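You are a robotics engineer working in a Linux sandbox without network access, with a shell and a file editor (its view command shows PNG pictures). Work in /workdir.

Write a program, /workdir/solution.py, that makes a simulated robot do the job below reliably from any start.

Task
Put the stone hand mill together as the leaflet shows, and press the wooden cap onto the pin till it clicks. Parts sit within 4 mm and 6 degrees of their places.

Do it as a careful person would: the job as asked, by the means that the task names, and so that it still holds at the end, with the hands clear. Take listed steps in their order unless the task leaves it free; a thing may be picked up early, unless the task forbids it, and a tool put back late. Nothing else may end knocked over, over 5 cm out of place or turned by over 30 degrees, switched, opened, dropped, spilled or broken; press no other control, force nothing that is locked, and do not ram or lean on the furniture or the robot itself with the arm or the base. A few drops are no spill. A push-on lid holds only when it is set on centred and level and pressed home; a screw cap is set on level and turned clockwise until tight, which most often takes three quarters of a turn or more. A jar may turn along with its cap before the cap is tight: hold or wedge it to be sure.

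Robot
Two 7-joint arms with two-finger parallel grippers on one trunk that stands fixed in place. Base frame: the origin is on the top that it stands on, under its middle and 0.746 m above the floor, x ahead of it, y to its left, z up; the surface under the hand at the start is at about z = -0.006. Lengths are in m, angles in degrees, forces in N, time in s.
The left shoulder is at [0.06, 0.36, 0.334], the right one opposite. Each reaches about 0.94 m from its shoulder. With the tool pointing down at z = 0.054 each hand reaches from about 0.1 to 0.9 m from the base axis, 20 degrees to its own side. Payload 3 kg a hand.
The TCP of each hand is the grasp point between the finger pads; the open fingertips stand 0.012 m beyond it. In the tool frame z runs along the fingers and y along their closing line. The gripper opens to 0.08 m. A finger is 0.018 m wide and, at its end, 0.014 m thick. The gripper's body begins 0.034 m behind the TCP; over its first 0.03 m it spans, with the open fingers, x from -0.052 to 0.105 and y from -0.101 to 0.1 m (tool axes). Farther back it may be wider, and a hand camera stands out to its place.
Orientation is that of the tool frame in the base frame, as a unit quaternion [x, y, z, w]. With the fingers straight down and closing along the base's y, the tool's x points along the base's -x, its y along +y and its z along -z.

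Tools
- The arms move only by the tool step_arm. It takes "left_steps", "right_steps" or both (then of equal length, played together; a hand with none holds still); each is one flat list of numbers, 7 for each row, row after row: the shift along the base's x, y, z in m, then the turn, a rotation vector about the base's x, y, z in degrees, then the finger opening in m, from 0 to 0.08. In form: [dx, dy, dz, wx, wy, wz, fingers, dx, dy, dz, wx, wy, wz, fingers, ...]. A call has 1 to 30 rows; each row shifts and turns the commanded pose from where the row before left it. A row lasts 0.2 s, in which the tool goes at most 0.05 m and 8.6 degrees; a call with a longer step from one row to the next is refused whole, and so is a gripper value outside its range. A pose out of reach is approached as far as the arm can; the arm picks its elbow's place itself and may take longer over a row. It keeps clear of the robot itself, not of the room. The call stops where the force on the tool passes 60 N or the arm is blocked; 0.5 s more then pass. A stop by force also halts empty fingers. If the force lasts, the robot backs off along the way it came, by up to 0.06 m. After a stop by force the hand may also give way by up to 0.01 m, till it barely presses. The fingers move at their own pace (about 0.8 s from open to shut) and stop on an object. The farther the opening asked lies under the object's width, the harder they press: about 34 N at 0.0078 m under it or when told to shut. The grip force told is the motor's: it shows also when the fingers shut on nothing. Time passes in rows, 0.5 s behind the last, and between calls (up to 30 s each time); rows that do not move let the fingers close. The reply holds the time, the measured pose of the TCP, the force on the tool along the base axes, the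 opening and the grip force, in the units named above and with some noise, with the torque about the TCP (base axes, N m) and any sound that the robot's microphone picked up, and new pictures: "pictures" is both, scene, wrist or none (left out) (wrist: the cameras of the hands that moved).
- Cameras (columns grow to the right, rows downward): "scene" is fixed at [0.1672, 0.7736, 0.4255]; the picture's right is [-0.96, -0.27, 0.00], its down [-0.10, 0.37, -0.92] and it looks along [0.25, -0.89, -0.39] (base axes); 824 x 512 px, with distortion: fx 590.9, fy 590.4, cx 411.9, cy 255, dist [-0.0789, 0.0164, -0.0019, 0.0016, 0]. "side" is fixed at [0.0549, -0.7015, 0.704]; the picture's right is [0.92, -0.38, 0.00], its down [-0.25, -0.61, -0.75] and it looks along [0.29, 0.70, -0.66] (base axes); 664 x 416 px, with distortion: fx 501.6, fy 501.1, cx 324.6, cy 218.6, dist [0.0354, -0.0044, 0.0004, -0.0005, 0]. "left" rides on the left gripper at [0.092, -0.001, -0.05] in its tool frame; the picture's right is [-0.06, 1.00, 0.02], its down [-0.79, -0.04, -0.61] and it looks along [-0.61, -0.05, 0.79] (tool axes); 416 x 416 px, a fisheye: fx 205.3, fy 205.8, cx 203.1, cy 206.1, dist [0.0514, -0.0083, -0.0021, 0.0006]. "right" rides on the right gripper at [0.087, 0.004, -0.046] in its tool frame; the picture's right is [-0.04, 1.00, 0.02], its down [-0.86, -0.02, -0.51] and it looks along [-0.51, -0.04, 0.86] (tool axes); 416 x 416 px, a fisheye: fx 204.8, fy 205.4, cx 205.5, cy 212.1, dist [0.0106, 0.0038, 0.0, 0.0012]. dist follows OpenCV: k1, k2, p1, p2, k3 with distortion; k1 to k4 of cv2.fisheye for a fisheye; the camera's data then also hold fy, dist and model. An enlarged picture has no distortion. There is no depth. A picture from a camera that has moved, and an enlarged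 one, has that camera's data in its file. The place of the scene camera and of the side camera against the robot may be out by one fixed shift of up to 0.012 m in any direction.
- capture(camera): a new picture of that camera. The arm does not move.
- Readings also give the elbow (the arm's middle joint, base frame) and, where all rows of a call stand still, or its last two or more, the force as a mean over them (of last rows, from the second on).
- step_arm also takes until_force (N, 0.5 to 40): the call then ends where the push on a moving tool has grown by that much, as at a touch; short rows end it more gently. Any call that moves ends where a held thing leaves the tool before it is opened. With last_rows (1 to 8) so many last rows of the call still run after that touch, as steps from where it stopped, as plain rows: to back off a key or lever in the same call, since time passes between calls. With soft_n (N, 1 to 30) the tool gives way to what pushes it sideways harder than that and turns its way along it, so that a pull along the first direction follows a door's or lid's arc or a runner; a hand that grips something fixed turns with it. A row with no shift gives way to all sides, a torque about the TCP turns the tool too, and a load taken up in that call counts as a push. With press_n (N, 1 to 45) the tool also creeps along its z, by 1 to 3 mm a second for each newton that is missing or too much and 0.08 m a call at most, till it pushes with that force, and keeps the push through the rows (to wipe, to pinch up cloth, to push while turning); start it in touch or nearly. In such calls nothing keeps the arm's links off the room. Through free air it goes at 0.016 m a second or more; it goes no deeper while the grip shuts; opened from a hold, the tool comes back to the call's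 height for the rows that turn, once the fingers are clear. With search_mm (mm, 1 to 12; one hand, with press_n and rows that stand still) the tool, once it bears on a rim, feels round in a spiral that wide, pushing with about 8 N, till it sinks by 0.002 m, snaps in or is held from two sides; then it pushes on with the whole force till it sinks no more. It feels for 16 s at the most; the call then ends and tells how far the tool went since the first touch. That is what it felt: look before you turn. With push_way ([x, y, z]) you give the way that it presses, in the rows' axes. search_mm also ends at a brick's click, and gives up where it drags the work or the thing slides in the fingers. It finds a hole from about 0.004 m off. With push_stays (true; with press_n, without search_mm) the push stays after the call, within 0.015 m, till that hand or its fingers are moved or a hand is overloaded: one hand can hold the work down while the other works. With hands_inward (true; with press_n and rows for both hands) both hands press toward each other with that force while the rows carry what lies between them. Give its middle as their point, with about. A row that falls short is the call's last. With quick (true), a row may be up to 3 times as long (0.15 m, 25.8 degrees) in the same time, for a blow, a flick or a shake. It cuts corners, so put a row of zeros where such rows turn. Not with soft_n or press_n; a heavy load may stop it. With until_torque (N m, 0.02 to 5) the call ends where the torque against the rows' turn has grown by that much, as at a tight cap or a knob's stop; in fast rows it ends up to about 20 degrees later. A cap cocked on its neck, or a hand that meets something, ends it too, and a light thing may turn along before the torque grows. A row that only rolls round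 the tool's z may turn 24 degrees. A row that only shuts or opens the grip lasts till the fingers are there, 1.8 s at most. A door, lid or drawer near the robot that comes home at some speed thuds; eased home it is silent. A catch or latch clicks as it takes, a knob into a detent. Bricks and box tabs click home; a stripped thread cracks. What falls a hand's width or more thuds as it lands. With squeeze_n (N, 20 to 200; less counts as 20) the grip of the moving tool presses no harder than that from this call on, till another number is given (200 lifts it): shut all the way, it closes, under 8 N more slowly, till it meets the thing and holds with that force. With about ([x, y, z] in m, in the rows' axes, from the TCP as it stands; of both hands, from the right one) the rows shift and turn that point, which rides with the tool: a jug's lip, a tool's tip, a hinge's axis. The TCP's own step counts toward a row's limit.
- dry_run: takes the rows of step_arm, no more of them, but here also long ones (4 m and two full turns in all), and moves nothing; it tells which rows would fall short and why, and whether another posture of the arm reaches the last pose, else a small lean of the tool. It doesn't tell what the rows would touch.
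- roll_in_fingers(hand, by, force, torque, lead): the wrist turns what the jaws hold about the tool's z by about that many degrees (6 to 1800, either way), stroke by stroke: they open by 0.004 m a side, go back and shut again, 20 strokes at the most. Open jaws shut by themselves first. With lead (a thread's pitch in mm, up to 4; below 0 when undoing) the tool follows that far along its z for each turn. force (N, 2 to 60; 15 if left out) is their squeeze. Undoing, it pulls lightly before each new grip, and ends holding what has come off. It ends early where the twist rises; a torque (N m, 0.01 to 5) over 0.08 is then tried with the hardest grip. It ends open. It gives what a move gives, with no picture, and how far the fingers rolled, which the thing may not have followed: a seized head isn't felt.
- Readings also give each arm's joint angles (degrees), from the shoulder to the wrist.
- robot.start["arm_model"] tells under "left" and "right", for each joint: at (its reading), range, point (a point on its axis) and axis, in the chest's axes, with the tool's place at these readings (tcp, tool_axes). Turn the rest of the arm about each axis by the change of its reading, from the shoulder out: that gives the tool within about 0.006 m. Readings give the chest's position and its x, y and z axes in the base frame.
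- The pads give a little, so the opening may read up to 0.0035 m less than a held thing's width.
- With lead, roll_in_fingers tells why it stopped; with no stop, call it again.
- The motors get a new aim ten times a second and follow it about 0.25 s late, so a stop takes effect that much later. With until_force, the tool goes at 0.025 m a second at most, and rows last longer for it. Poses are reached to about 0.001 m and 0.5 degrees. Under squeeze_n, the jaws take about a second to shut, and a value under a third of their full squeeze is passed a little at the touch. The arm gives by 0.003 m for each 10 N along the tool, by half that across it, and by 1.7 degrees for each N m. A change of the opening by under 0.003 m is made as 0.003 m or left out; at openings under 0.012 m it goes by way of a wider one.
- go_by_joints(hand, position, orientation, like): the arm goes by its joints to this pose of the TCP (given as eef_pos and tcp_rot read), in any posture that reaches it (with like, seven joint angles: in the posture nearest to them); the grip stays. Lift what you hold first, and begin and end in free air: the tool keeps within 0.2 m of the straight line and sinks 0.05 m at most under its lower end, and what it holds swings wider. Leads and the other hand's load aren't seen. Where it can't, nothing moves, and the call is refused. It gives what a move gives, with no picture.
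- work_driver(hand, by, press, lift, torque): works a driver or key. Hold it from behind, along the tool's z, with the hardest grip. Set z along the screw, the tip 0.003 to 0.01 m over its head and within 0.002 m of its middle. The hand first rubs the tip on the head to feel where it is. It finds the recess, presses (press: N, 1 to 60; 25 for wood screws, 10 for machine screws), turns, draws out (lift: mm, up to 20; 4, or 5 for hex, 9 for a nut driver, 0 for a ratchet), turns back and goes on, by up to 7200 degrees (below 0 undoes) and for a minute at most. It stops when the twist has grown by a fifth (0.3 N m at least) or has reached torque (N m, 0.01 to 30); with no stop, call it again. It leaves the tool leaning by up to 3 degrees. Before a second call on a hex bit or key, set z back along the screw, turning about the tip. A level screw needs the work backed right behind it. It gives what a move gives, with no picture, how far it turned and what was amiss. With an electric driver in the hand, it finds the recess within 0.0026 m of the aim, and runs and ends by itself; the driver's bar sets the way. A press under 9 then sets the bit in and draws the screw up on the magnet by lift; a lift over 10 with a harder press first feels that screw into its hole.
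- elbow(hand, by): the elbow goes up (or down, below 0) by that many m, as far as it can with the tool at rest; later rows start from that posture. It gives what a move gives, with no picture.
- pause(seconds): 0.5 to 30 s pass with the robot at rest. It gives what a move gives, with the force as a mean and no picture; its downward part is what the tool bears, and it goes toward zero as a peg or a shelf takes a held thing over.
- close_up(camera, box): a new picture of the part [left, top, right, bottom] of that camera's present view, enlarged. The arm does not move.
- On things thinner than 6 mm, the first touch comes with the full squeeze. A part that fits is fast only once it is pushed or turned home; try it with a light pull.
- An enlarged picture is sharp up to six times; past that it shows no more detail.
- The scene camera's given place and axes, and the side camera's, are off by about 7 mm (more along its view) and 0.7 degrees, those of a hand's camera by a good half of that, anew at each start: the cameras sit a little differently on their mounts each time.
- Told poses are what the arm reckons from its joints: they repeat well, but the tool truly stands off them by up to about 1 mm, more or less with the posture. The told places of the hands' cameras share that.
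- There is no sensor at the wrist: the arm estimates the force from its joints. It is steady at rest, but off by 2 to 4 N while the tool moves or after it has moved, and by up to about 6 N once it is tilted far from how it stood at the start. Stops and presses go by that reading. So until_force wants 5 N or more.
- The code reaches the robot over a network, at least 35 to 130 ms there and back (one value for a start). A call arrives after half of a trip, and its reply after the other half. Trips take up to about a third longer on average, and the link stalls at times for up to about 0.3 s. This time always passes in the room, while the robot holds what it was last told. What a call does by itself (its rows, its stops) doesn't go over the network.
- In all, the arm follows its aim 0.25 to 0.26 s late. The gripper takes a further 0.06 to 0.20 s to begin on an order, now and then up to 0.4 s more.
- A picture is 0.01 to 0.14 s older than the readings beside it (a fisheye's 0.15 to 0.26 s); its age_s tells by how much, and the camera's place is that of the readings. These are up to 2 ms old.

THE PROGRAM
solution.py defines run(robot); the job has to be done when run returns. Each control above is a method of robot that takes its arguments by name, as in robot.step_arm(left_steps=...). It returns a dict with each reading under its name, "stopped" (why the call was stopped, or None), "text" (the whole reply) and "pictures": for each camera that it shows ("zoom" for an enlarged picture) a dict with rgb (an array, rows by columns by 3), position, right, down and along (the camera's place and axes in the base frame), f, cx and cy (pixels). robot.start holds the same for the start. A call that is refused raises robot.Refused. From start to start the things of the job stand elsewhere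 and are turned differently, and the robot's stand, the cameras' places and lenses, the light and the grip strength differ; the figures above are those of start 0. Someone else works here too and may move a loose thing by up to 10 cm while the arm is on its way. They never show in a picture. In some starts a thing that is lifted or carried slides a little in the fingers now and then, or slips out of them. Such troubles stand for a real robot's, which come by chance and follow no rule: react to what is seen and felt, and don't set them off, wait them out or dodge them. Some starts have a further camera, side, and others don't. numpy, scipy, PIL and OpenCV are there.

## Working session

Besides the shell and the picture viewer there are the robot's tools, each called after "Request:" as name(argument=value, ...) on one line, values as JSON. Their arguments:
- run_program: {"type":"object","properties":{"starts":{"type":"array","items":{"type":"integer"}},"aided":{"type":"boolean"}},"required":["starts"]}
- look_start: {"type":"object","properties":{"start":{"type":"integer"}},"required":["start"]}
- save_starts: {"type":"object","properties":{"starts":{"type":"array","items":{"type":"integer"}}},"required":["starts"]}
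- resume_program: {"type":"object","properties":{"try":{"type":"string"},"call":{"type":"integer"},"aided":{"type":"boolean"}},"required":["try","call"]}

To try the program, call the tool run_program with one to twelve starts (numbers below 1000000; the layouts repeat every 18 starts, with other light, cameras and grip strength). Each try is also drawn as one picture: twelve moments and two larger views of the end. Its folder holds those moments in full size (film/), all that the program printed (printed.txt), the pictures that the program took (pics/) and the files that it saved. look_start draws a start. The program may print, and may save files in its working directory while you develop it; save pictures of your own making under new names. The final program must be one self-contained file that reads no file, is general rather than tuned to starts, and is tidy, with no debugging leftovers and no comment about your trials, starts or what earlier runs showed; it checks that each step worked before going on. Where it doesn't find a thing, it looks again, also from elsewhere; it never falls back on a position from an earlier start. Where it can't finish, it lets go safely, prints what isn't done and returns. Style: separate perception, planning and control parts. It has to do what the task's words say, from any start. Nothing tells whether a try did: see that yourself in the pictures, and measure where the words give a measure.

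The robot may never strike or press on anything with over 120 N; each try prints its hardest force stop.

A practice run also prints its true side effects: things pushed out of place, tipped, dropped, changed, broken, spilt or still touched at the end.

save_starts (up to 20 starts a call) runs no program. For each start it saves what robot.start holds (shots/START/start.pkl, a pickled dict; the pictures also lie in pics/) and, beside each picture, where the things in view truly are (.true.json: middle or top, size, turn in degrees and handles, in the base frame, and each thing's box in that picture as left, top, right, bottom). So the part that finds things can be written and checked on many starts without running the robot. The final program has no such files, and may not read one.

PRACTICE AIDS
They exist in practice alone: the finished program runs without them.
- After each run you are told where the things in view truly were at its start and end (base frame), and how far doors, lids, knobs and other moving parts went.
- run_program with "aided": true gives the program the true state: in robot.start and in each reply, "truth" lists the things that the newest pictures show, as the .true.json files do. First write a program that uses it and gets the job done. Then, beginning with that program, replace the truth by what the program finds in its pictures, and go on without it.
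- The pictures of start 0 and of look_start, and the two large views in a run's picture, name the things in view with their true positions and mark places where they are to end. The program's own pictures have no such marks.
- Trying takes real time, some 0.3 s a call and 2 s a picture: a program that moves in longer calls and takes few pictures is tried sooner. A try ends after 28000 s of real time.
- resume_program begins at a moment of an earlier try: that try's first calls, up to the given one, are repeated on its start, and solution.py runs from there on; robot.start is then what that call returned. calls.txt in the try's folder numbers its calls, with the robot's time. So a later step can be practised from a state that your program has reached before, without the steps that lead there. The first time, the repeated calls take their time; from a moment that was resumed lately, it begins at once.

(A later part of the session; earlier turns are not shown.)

```bash
cd /workdir && cat src/a_geometry.py src/b_perception.py
```

```text
"""Assemble the stone hand mill: pin, upper stone, bridge, cap (pressed till it clicks), handle.

Geometry:   poses, and the shapes of the parts and of the hand.
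Perception: finds those shapes in the hand cameras' pictures and calibrates the cameras.
Planning:   chooses viewpoints, grips and routes that keep clear of everything.
Control:    drives the arms and carries out the steps, checking each one.

Poses are 4 x 4 matrices in the base frame, in metres. Shapes are written in millimetres
for a mill of nominal size; the size of the mill at hand is measured on its base.
"""
import heapq
import itertools
import re
from dataclasses import dataclass, replace
from functools import cached_property, lru_cache

import cv2
import numpy as np
from scipy.optimize import least_squares
from scipy.spatial.transform import Rotation

# ======================================================================================
# Geometry
# ======================================================================================

MM = 0.001
X, Y, Z = np.eye(3)


def unit(v):
    return v / np.maximum(np.linalg.norm(v, axis=-1, keepdims=True), 1e-12)


def length(v):
    return np.linalg.norm(v, axis=-1)


def dot(a, b):
    return (a * b).sum(-1, keepdims=True)


def shift(v):
    pose = np.eye(4)
    pose[:3, 3] = v
    return pose


def turn(degrees):
    """The pose that turns by a rotation vector."""
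    pose = np.eye(4)
    pose[:3, :3] = cv2.Rodrigues(np.radians(np.asarray(degrees, float)))[0]
    return pose


def turn_about(point, degrees):
    return shift(point) @ turn(degrees) @ shift(-point)


def inverse(pose):
    return np.linalg.inv(pose)


def origin(pose):
    return pose[:3, 3]


def axis(pose):
    return pose[:3, 2]


def apply(pose, points):
    return points @ pose[:3, :3].T + pose[:3, 3]


def to_local(pose, points):
    return (points - pose[:3, 3]) @ pose[:3, :3]


def turn_between(start, end):
    return Rotation.from_matrix(end[:3, :3] @ start[:3, :3].T).as_rotvec(degrees=True)


def blend(start, end, part):
    """The pose that lies this part of the way from start to end."""
    turned = turn_about(origin(start), part * turn_between(start, end)) @ start
    return shift(part * (origin(end) - origin(start))) @ turned


def angle_between(a, b):
    return np.degrees(np.arccos(np.clip(unit(a) @ unit(b), -1, 1)))


def swing(a, b):
    """The shortest rotation vector that takes direction a to direction b."""
    normal = np.cross(a, b)
    if length(normal) < 1e-9:
        normal = np.cross(a, Y if abs(a[1]) < 0.9 else X)
    return unit(normal) * angle_between(a, b)


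def heading(v):
    return np.degrees(np.arctan2(v[1], v[0]))


def wrap(degrees):
    return (degrees + 180) % 360 - 180


FINGERS_DOWN = turn(180 * Y)


def lattice(xs, ys, zs):
    return np.array(list(itertools.product(xs, ys, zs)), float)


def span_of(half, step):
    return np.linspace(-half, half, 2 * round(half / step) + 1)


def box_distance(points, low, high):
    outside = np.maximum(low - points, points - high)
    return length(np.maximum(outside, 0)) + np.minimum(outside.max(-1), 0)


def box_surface(low, high, spacing):
    points = lattice(*(np.linspace(a, b, int(np.ceil((b - a) / spacing)) + 1) for a, b in zip(low, high)))
    return points[box_distance(points, low, high) > -1e-9]


def straight_edge(start, end, normal_a, normal_b, spacing):
    """Edge samples: each is a point, a tangent and the normals of the two faces."""
    start, end = np.array(start, float), np.array(end, float)
    count = max(2, round(length(end - start) / spacing))
    return np.array([[start + (end - start) * (i + 0.5) / count, unit(end - start), normal_a, normal_b]
                     for i in range(count)])


def round_edge(centre, radius, normal_a, normal_b, spacing):
    """Edge samples on a level circle; the normals are given as (outward, upward)."""
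    count = max(16, round(2 * np.pi * radius / spacing))
    angles = np.arange(count) * 2 * np.pi / count
    out = np.outer(np.cos(angles), X) + np.outer(np.sin(angles), Y)
    return np.stack([centre + radius * out, np.cross(Z, out),
                     normal_a[0] * out + normal_a[1] * Z, normal_b[0] * out + normal_b[1] * Z], 1)


def ring(centre, radius):
    return round_edge(centre, radius, (0, 1), (0, 1), radius / 4)[:, 0]


class Shape:
    """A solid that stands on its origin, with z up. Sharp edges show even inside its outline."""

    def __init__(self, radius, height):
        self.radius, self.height = radius, height
        self.edges, self.sharp = np.zeros((0, 4, 3)), np.zeros(0, bool)

    def add_edge(self, samples, sharp=True):
        self.edges = np.concatenate([self.edges, samples])
        self.sharp = np.concatenate([self.sharp, np.full(len(samples), sharp)])

    def outline(self, eye):
        """Points and tangents of the lines that face the eye."""
        facing = np.einsum("nij,nj->ni", self.edges[:, 2:], eye - self.edges[:, 0]) > 0
        shown = (facing[:, 0] != facing[:, 1]) | (self.sharp & facing[:, 0])
        return self.edges[shown, 0], self.edges[shown, 1]

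    @cached_property
    def core(self):
        """Points spread through the solid."""
        across = np.linspace(-self.radius, self.radius, 17)
        points = lattice(across, across, np.linspace(0.05, 0.95, 8) * self.height)
        return points[self.distance(points) < 0]


class Block(Shape):
    def __init__(self, size, spacing, bore=0.0):
        super().__init__(np.hypot(size[0], size[1]) / 2, size[2])
        self.low = np.array([-size[0] / 2, -size[1] / 2, 0])
        self.high, self.bore = self.low + size, bore
        self.surface = box_surface(self.low, self.high, 2 * spacing)
        for i, a, b in itertools.product(range(3), (-1, 1), (-1, 1)):
            along, first, second = np.roll(np.eye(3), -i, 0)
            middle = (self.low + self.high + (a * first + b * second) * size) / 2
            half = along * size / 2
            self.add_edge(straight_edge(middle - half, middle + half, a * first, b * second, spacing), False)
        if bore:
            self.add_edge(round_edge(0 * Z, bore, (0, -1), (0, -1), spacing / 2))
            self.add_edge(round_edge(size[2] * Z, bore, (0, 1), (0, 1), spacing / 2))

    def distance(self, points):
        solid = box_distance(points, self.low, self.high)
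        return np.maximum(solid, self.bore - length(points[..., :2])) if self.bore else solid


class Turned(Shape):
    """A solid of revolution. Its profile of (radius, height) corners runs up the outer side."""

    def __init__(self, profile, spacing, sharp=()):
        self.corners = np.array(profile, float)
        super().__init__(*self.corners.max(0))
        self.sides = np.roll(self.corners, -1, 0) - self.corners
        normals = unit(self.sides)[:, ::-1] * [1, -1]
        flanks = []
        for i, (corner, side) in enumerate(zip(self.corners, self.sides)):
            if corner[0] > 0:
                ring_spacing = min(spacing, max(corner[0] / 8, 1.0))
                self.add_edge(round_edge(corner[1] * Z, corner[0], normals[i - 1], normals[i], ring_spacing),
                              i in sharp)
            if side[1] > 0:
                count = max(1, round(length(side) / spacing))
                flanks += [[*(corner + side * (k + 0.5) / count), *normals[i]] for k in range(count)]
        self.flanks = np.array(flanks)
        rings = [*self.corners[self.corners[:, 0] > 0], *self.flanks[::3, :2]]
        self.surface = np.concatenate([round_edge(z * Z, r, (0, 1), (0, 1), 5.0)[:, 0] for r, z in rings])

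    def outline(self, eye):
        points, tangents = ([part] for part in super().outline(eye))
        r, z, outward, upward = self.flanks.T
        cosine = (r * outward - upward * (eye[2] - z)) / (outward * max(np.hypot(*eye[:2]), 1e-6))
        grazed = np.abs(cosine) < 1
        r, z, outward, upward = self.flanks[grazed].T
        for sign in (-1, 1):
            angle = np.arctan2(eye[1], eye[0]) + sign * np.arccos(cosine[grazed])
            c, s = np.cos(angle), np.sin(angle)
            points.append(np.array([r * c, r * s, z]).T)
            tangents.append(np.array([-upward * c, -upward * s, outward]).T)
        return np.concatenate(points), np.concatenate(tangents)

    def distance(self, points):
        r = np.hypot(points[..., 0], points[..., 1])[..., None] - self.corners[:, 0]
        z = points[..., 2:] - self.corners[:, 1]
        dr, dz = self.sides.T
        along = np.clip((r * dr + z * dz) / (dr * dr + dz * dz), 0, 1)
        on_axis = (self.corners[:, 0] == 0) & (dr == 0)
        gap = np.hypot(r - along * dr, z - along * dz)[..., ~on_axis].min(-1)
        crossed = ((z < 0) != (z < dz)) & ((r * dz < z * dr) == (dz > 0)) & ~on_axis
        return np.where(crossed.sum(-1) % 2, -gap, gap)


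STONE_RADIUS, STONE_HEIGHT, EYE_RADIUS = 69.9, 30.0, 22.8
SLOT_HALF_LENGTH, SLOT_HALF_WIDTH, SLOT_DEPTH = 42.9, 10.9, 10.0
HANDLE_OFFSET, HANDLE_HOLE_RADIUS, HANDLE_HOLE_DEPTH = 50.0, 8.5, 22.0
TRAY_FLOOR, BORE_FLOOR, BED_HEIGHT, BOSS_HEIGHT = 12.0, 34.0, 52.0, 58.0
PIN_SHOULDER, PIN_LENGTH = 56.6, 65.6
BRIDGE_SIZE = (82.3, 19.7, 17.7)
BOARD_SIZE = (180.0, 180.0, 10.0)


class Runner(Turned):
    """The upper stone: its slot runs along x and its handle hole lies on +y."""

    def __init__(self):
        r, h, eye = STONE_RADIUS, STONE_HEIGHT, EYE_RADIUS
        super().__init__([(eye, 0), (r - 0.8, 0), (r, 2), (r, h - 4.4), (r - 4.4, h), (eye + 2, h), (eye, h - 2.4)],
                         4.0, sharp=(3, 4, 6))
        self.slot_low = np.array([-SLOT_HALF_LENGTH, -SLOT_HALF_WIDTH, h - SLOT_DEPTH])
        self.slot_high = np.array([SLOT_HALF_LENGTH, SLOT_HALF_WIDTH, 2 * h])
        kept = box_distance(self.edges[:, 0], self.slot_low, self.slot_high) > 0
        self.edges, self.sharp = self.edges[kept], self.sharp[kept]
        for a, b in itertools.product((-1, 1), repeat=2):
            corner = (a * SLOT_HALF_LENGTH, b * SLOT_HALF_WIDTH, h)
            self.add_edge(straight_edge((a * eye, corner[1], h), corner, Z, Z, 1.2))
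            self.add_edge(straight_edge((corner[0], 0, h), corner, Z, Z, 1.2))
        self.add_edge(round_edge(HANDLE_OFFSET * Y + h * Z, HANDLE_HOLE_RADIUS, (0, 1), (0, 1), 0.9))

    def distance(self, points):
        slot = box_distance(points, self.slot_low, self.slot_high)
        hole = np.hypot(points[..., 0], points[..., 1] - HANDLE_OFFSET) - HANDLE_HOLE_RADIUS
        return np.maximum(super().distance(points), -np.minimum(slot, hole))


class Rack(Block):
    """The board that carries two sockets."""

    def __init__(self):
        super().__init__(BOARD_SIZE, 6.0)
        self.socket = Turned([(8.4, 0), (15, 0), (15, 14), (8.4, 14)], 3.0)
        self.places = np.array([[-45, 45, BOARD_SIZE[2]], [45, 45, BOARD_SIZE[2]]])
        for place, (radius, height) in itertools.product(self.places, self.socket.corners[2:]):
            self.add_edge(round_edge(place + height * Z, radius, (0, 1), (0, 1), 3.0))

    def distance(self, points):
        sockets = [self.socket.distance(points - place) for place in self.places]
        return np.min([super().distance(points), *sockets], 0)


class Easel(Shape):
    """The leaflet on its stand: its foot runs along y and it leans back toward +x."""

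    def __init__(self, width=420.0, slope=300.0, lean=np.radians(30), depth=193.0):
        super().__init__(np.hypot(width / 2, depth), slope * np.cos(lean) + 5)
        top, half = slope * np.array([np.sin(lean), 0, np.cos(lean)]), width / 2 * Y
        self.normal = np.array([-np.cos(lean), 0, np.sin(lean)])
        self.low, self.high = -half, half + depth * X + self.height * Z
        self.surface = np.array([-half, half, top - half, top + half])
        for start, end in ((-half, half), (top - half, top + half), (-half, top - half), (half, top + half)):
            self.add_edge(straight_edge(start + 3 * Z, end + 3 * Z, self.normal, -self.normal, 8.0))

    def distance(self, points):
        return np.maximum(box_distance(points, self.low, self.high), points @ self.normal)


SHAPES = {
    "base": Turned([(0, 0), (94.4, 0), (105, 28), (99, 28), (94, TRAY_FLOOR), (STONE_RADIUS, TRAY_FLOOR),
                    (STONE_RADIUS, BED_HEIGHT - 2), (STONE_RADIUS - 2, BED_HEIGHT), (22.2, BED_HEIGHT),
                    (18, BOSS_HEIGHT), (8.4, BOSS_HEIGHT), (7.5, BOSS_HEIGHT - 1), (7.5, BORE_FLOOR),
                    (0, BORE_FLOOR)], 5.0, sharp=(2, 3, 5, 7, 9, 10, 11)),
    "stone": Runner(),
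    "pin": Turned([(0, 0), (6, 0), (7, 1), (7, 28), (5, 30), (5, PIN_SHOULDER - 0.5), (4, PIN_SHOULDER),
                   (4, PIN_LENGTH - 1.3), (2.8, PIN_LENGTH), (0, PIN_LENGTH)], 1.2, sharp=(3, 4, 5, 7)),
    "bridge": Block(BRIDGE_SIZE, 2.0, bore=5.9),
    "cap": Turned([(0, 0), (12.5, 0), (13, 2), (13, 14), (11, 19), (6.2, 22), (0, 22)], 1.0),
    "handle": Turned([(0, 0), (6.8, 0), (8, 1.5), (8, 24), (10.5, 24), (11.5, 30), (13.5, 70),
                      (12, 86), (9.4, 89.3), (4.7, 92), (0, 92)], 1.5),
    "board": Block(BOARD_SIZE, 6.0),
    "rack": Rack(),
    "leaflet": Easel(),
}


@dataclass(frozen=True, eq=False)
class Thing:
    """A shape at a pose; score tells how well the pictures bear it out, from 0 to 1."""
    kind: str
    pose: np.ndarray
    scale: float = 1.0
    score: float = 0.0

    @property
    def shape(self):
        return SHAPES[self.kind]

    @property
    def mm(self):
        return self.scale * MM

    @property
    def middle(self):
        return self.on_axis(self.shape.height / 2)

    @property
    def foot(self):
        return np.array([*self.middle[:2], self.surface()[:, 2].min()])

    @property
    def extent(self):
        return np.hypot(self.shape.radius, self.shape.height / 2) * self.mm

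    @property
    def tilt(self):
        return angle_between(axis(self.pose), Z)

    @property
    def is_tall(self):
        return np.ptp(self.surface()[:, 2]) > 0.055

    def on_axis(self, height):
        return apply(self.pose, height * self.mm * Z)

    def at(self, pose):
        return replace(self, pose=pose)

    def moved(self, motion):
        return self.at(motion @ self.pose)

    def surface(self):
        return apply(self.pose, self.shape.surface * self.mm)

    def distance(self, points):
        return self.shape.distance(to_local(self.pose, points) / self.mm) * self.mm

    def outline(self, eye):
        points, tangents = self.shape.outline(to_local(self.pose, eye) / self.mm)
        return apply(self.pose, points * self.mm), tangents @ self.pose[:3, :3].T

    def overlap(self, others):
        """The share of the thing that lies inside the others."""
        core = apply(self.pose, self.shape.core * self.mm)
        return sum(np.mean(other.distance(core) < -MM) for other in others)

    def set_down(self, spot):
        """The thing in the same attitude, resting with its middle over spot."""
        return self.moved(shift(spot - self.foot))


FINGERTIP, PAD_WIDTH, WIDE_OPEN = 12 * MM, 18 * MM, 80 * MM
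< truncated lines 388-463 >
    return np.clip(0.5 * (before - after) / np.minimum(before - 2 * peak + after, -1e-9), -1, 1)


class HandCamera:
    """A hand's camera: its told place on the tool, and the correction that calibration finds."""

    def __init__(self, picture, tool):
        self.lens = picture
        self.told_mount = inverse(tool) @ camera_pose(picture)
        self.correction = np.eye(4)

    @property
    def mount(self):
        return self.told_mount @ self.correction

    def preview(self, tool, gap):
        """A view that tells what the camera would see from a tool pose."""
        right, down, along, position = (tool @ self.told_mount)[:3].T
        return View(dict(self.lens, right=right, down=down, along=along, position=position), self, gap)

    def frame(self, tool, points, margin):
        """The square part of the camera's picture that holds the points with a margin round them."""
        local = to_local(tool @ self.mount, points)
        pixels = lens_project(self.lens, local)
        size = min(self.lens["rgb"].shape[:2])
        half = np.ptp(pixels, axis=0).max() / 2 + self.lens["f"] * margin / length(local).min()
        half = np.clip(half, size / 14, size / 3)
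        centre = np.clip((pixels.min(0) + pixels.max(0)) / 2, half, size - half)
        return [int(v) for v in (*(centre - half), *(centre + half))]


class View:
    """One picture of a hand camera."""

    def __init__(self, picture, camera, gap):
        self.picture, self.camera, self.gap = picture, camera, gap
        self.told_pose = camera_pose(picture)
        self.tool = self.told_pose @ inverse(camera.told_mount)
        self.size = np.array(picture["rgb"].shape[1::-1])

    @property
    def pose(self):
        return self.told_pose @ self.camera.correction

    @property
    def eye(self):
        return origin(self.pose)

    def project(self, points):
        return lens_project(self.picture, to_local(self.pose, points))

    def coarsened(self, focal_length=160):
        """An enlarged picture with fewer pixels."""
        factor = focal_length / self.picture["f"]
        rgb = cv2.resize(self.picture["rgb"], None, fx=factor, fy=factor, interpolation=cv2.INTER_AREA)
        centre = {name: (self.picture[name] + 0.5) * factor - 0.5 for name in ("cx", "cy")}
        return View(dict(self.picture, rgb=rgb, f=focal_length, **centre), self.camera, self.gap)

    def on_level(self, pixels, height):
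        """Where the rays through pixels of an enlarged picture meet a level plane."""
        flat = (pixels - [self.picture["cx"], self.picture["cy"]]) / self.picture["f"]
        rays = np.column_stack([flat, np.ones(len(flat))]) @ self.pose[:3, :3].T
        return self.eye + rays * (height - self.eye[2]) / rays[:, 2:]

    def linearise(self, points, tangents):
        """Pixels of edge points, their change per metre of shift, and the edges' normals."""
        pixels = self.project(points[:, None] + np.vstack([0 * Z, 1e-4 * np.eye(3)]))
        rate = (pixels[:, 1:] - pixels[:, :1]) / 1e-4
        along = unit(np.einsum("ni,nij->nj", tangents, rate))
        return pixels[:, 0], rate, along[:, ::-1] * [-1, 1]

    def shows(self, points, obstacles=()):
        """Which points lie in the picture, hidden neither by the hand nor by the obstacles."""
        pixels = self.project(points)
        shown = ((pixels > 4) & (pixels < self.size - 5)).all(1)
        shown &= unit(points - self.eye) @ axis(self.pose) > 0.5
        for frame, low, high in [*finger_boxes(self.gap), PALM_BOX]:
            eye = to_local(self.tool @ frame, self.eye)
            rays = to_local(self.tool @ frame, points) - eye + 1e-12
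            near, far = (low - 0.7 * MM - eye) / rays, (high + 0.7 * MM - eye) / rays
            enter, leave = np.minimum(near, far).max(1), np.maximum(near, far).min(1)
            shown &= ~((enter < leave) & (enter < 1) & (leave > 0))
        steps = np.cumsum(np.linspace(1, 9, 28))[:, None] * MM
        for thing in obstacles:
            trail = points[shown, None] + unit(self.eye - points[shown])[:, None] * steps
            near = length(trail - thing.middle) < thing.extent
            near[near] = thing.distance(trail[near]) < -0.15 * MM
            shown[shown] = ~near.any(1)
        return shown

    @cached_property
    def colour(self):
        return cv2.GaussianBlur(self.picture["rgb"].astype(np.float32), (0, 0), 0.9)

    @cached_property
    def tensor(self):
        """Products of the colour gradients (xx, xy, yy), relative to the brightness nearby."""
        level = 8 * (cv2.GaussianBlur(self.colour.mean(2), (0, 0), 8)[..., None] + 15)
        gx = cv2.Sobel(self.colour, cv2.CV_32F, 1, 0) / level
        gy = cv2.Sobel(self.colour, cv2.CV_32F, 0, 1) / level
        gx, gy = (2 * g - g.mean(2, keepdims=True) for g in (gx, gy))
        return np.dstack([(gx * gx).mean(2), (gx * gy).mean(2), (gy * gy).mean(2)])

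    @staticmethod
    def contrast(tensor, nx, ny):
        """The strength of an edge with this normal; edges that run another way count for nothing."""
        xx, xy, yy = np.moveaxis(tensor, -1, 0)
        across = xx * nx * nx + 2 * xy * nx * ny + yy * ny * ny
        return np.sqrt(np.maximum(across - 5 * (xx + yy - across), 0))

    def profiles(self, pixels, normals, offsets):
        """Edge strength at offsets along each normal, averaged over a short piece of the edge."""
        line = pixels[:, None] + normals[:, None] * offsets[:, None]
        along = normals[:, None, ::-1] * [-1, 1]
        tensor = sum(sample(self.tensor, line + k * along) for k in (-1.5, 0, 1.5)) / 3
        return self.contrast(tensor, normals[:, :1], normals[:, 1:])

    @cached_property
    def edge_maps(self):
        """For each direction, how surely such an edge passes within a pixel or so."""
        maps = []
        for angle in np.arange(DIRECTIONS) * np.pi / DIRECTIONS:
            strength = self.contrast(self.tensor, np.cos(angle), np.sin(angle)).astype(np.float32)
            usual = cv2.GaussianBlur(strength, (0, 0), 7)
            sure = strength / (strength + usual + EDGE_CONTRAST)
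            maps.append(cv2.GaussianBlur(cv2.dilate(sure, np.ones((3, 3))), (0, 0), 0.6))
        return np.array(maps)


def visible_outline(thing, view, obstacles):
    points, tangents = thing.outline(view.eye)
    shown = view.shows(points, [thing, *obstacles])
    return points[shown], tangents[shown]


def match_edges(view, points, tangents, reach):
    """For each outline point: its offset to the picture's edge nearby (pixels), how sure that
    edge is, and how the offset changes when the point shifts."""
    pixels, rate, normals = view.linearise(points, tangents)
    gain = np.einsum("nij,nj->ni", rate, normals)
    span = np.clip(reach * np.median(length(gain)), 2, 40)
    offsets = np.arange(-np.ceil(span) - 1, np.ceil(span) + 2)
    strength = view.profiles(pixels, normals, offsets)
    before, middle, after = strength[:, :-2], strength[:, 1:-1], strength[:, 2:]
    sure = middle / (middle + EDGE_CONTRAST) * ((middle >= before) & (middle > after))
    best = np.arange(len(points)), (sure * np.exp(-(offsets[1:-1] / span) ** 2)).argmax(1)
    return offsets[1:-1][best[1]] + peak_offset(before[best], middle[best], after[best]), sure[best], gain, span


def agreement(thing, views, nudges, obstacles):
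    """How much of the thing's visible outline lies on edges of the pictures, from 0 to 1."""
    marks = []
    for view, nudge in zip(views, nudges):
        points, tangents = visible_outline(thing, view, obstacles)
        if len(points) >= 8:
            offset, sure, _, span = match_edges(view, points + nudge, tangents, 0.8 * MM)
            marks.append(np.minimum(2 * sure, 1) * np.exp(-(offset / (0.6 * span)) ** 2))
    return float(np.concatenate(marks).mean()) if marks else 0.0


FREE = (0.02, 0.02, 0.02, 0.5, 0.5, 0.5, 0)
SLIDING = (0.02, 0.02, 0, 0, 0, 0.5, 0)
TRACKED = (0.02, 0.02, VIEW_SLACK, 0, 0, 0.5, 0)
LEVEL_AND_SIZE = (0.02, 0.02, 0.02, 0, 0, 0.5, 0.1)


def fit(thing, views, freedom=FREE, reach=4 * MM, obstacles=(), frame=np.eye(4)):
    """Move the thing till its outline lies on the pictures' edges.

    freedom tells how far it is expected to shift (m) and turn (rad) along the axes of frame,
    and to change in size. The arm's poses are a little off, so each of several views gets a nudge of its own."""
    spread = np.diag(np.array(freedom, float))
    spread[:3], spread[3:6] = frame[:3, :3] @ spread[:3], frame[:3, :3] @ spread[3:6]
    slack = VIEW_SLACK * (len(views) > 1)
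    travelled, nudges = np.zeros(7 + 3 * len(views)), np.zeros((len(views), 3))
    for window in np.geomspace(reach, 0.7 * MM, 9):
        rows, offsets, weights, spans = [], [], [], []
        for view, nudge, own in zip(views, nudges, np.eye(len(views))):
            points, tangents = visible_outline(thing, view, obstacles)
            if len(points) < 8:
                continue
            offset, sure, gain, span = match_edges(view, points + nudge, tangents, window)
            arm = points - thing.middle
            rates = np.column_stack([gain, np.cross(arm, gain), dot(arm, gain)]) @ spread
            rows.append(np.column_stack([rates, np.kron(own, slack * gain)]))
            offsets.append(offset)
            weights.append(0.2 * sure ** 2)
            spans.append(np.full(len(points), span))
        if not rows:
            return replace(thing, score=0.0)
        rows, offsets, weights, spans = map(np.concatenate, (rows, offsets, weights, spans))
        step = np.zeros_like(travelled)
        for softness in (1, 0.5, 0.3, 0.3):
            weighted = rows.T * weights / (1 + ((offsets - rows @ step) / (softness * spans)) ** 2) ** 2
            step = np.linalg.solve(weighted @ rows + np.eye(len(step)), weighted @ offsets - travelled)
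        travelled += step
        change, nudges = spread @ step[:7], slack * travelled[7:].reshape(-1, 3)
        grown = replace(thing, scale=thing.scale * (1 + change[6]))
        thing = grown.moved(shift(thing.middle + change[:3]) @ turn(np.degrees(change[3:6])) @ shift(-grown.middle))
    return replace(thing, score=agreement(thing, views, nudges, obstacles))


def sweep(guesses, spots, shifts, views, obstacles=()):
    """Try each guess, moved to each spot and by each small shift; the best matches come first."""
    found = []
    detail = 48 if len(guesses) > 30 else 96
    shifts = shifts.astype(np.float32)
    for spot in spots:
        things = [guess.moved(shift(spot)) for guess in guesses]
        top = things[0].middle + Z * min(things[0].extent, 0.03)
        seeing = [view for view in views if view.shows(top[None], obstacles)[0]]
        seeing = sorted(seeing, key=lambda view: length(view.eye - spot) / view.picture["f"])[:4]
        if len(seeing) < min(2, len(views)):
            continue
        total = np.full((len(things), len(shifts)), 0.15)
        for view in seeing:
            outlines = [np.stack(thing.outline(view.eye)) for thing in things]
            points, tangents = np.concatenate(
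                [line[:, np.linspace(0, line.shape[1] - 1, detail).astype(int)] for line in outlines], 1)
            pixels, rate, normals = view.linearise(points, tangents)
            way = np.round(np.arctan2(normals[:, 1], normals[:, 0]) / np.pi * DIRECTIONS).astype(int) % DIRECTIONS
            column, row = (np.clip((pixels[:, i:i + 1] + 0.5).astype(np.float32)
                                   + rate[..., i].astype(np.float32) @ shifts.T, 0, view.size[i] - 1).astype(np.int32)
                           for i in (0, 1))
            marks = view.edge_maps.ravel()[(way[:, None] * view.size[1] + row) * view.size[0] + column]
            total += marks.reshape(len(things), detail, -1).mean(1)
        total /= len(seeing) + 0.5
        for i in np.argsort(-total.max(1))[:4]:
            found.append(replace(things[i].moved(shift(shifts[total[i].argmax()])), score=total[i].max()))
    return best_first(found)


def best_first(things):
    return sorted(things, key=lambda thing: -thing.score)


def distinct(things, spacing, count):
    kept = []
    for thing in things:
        if all(length(thing.middle - other.middle) > spacing for other in kept):
            kept.append(thing)
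        if len(kept) == count:
            break
    return kept


def match_speckles(views, centre, radius, reach):
    """Pixels of the same patches of a stone's speckled top in all views: (patch, view, 2)."""
    pitch, half = 0.4 * MM, 22
    ticks = span_of(radius + reach + 0.012, pitch)
    ground = centre + np.dstack([*np.meshgrid(ticks, ticks), np.zeros((len(ticks),) * 2)])
    pitch, slack = ticks[1] - ticks[0], round(reach / pitch)
    flats = []
    for view in views:
        grey = np.log(sample(view.colour, view.project(ground)).mean(2) + 10)
        flats.append(np.clip(grey - cv2.GaussianBlur(grey, (0, 0), 4), -0.1, 0.1))
    patches = []
    for k, angle in enumerate(np.radians(np.arange(0, 360, 15))):
        out = np.array([np.cos(angle), np.sin(angle)]) * radius * (1 - 0.2 * (k % 2))
        x, y = np.round(len(ticks) // 2 + out / pitch).astype(int)
        patch, wide = flats[0][y - half:y + half + 1, x - half:x + half + 1], half + slack
        pixels = []
        for view, flat in zip(views, flats):
            match = cv2.matchTemplate(flat[y - wide:y + wide + 1, x - wide:x + wide + 1], patch, cv2.TM_CCOEFF_NORMED)
            i, j = np.add(cv2.minMaxLoc(match[1:-1, 1:-1])[3], 1)
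            if match[j, i] > 0.5:
                moved = [i + peak_offset(*match[j, i - 1:i + 2]) - slack,
                         j + peak_offset(*match[j - 1:j + 2, i]) - slack, 0]
                pixels.append(view.project(ground[y, x] + np.array(moved) * pitch))
        if len(pixels) == len(views):
            patches.append(pixels)
    return np.array(patches)


def calibrate(camera, views, centre, radius, height_known):
    """Correct the camera's place so that its views of a level speckled face agree.

    Returns the face's height, or None if they cannot be made to agree."""
    def scatter(values):
        camera.correction = shift(values[:3] * MM) @ turn(values[3:6])
        points = np.array([view.on_level(patches[:, k], values[6] * MM)[:, :2] for k, view in enumerate(views)])
        return np.concatenate([(points - points.mean(0)).ravel() / MM, 0.05 * values[:3], 0.5 * values[3:6],
                               20 * height_known * (values[6:] - centre[2] / MM)])

    camera.correction = np.eye(4)
    values = np.array([0, 0, 0, 0, 0, 0, centre[2] / MM])
    for reach in (32 * MM, 3 * MM):
        patches = match_speckles(views, np.array([*centre[:2], values[6] * MM]), radius, reach)
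        if len(patches) < 6:
            break
        values = least_squares(scatter, values, loss="soft_l1", f_scale=0.2).x
        error = np.median(np.abs(scatter(values)))
    else:
        if error < 0.3:
            return values[6] * MM
    camera.correction = np.eye(4)
    return None
```

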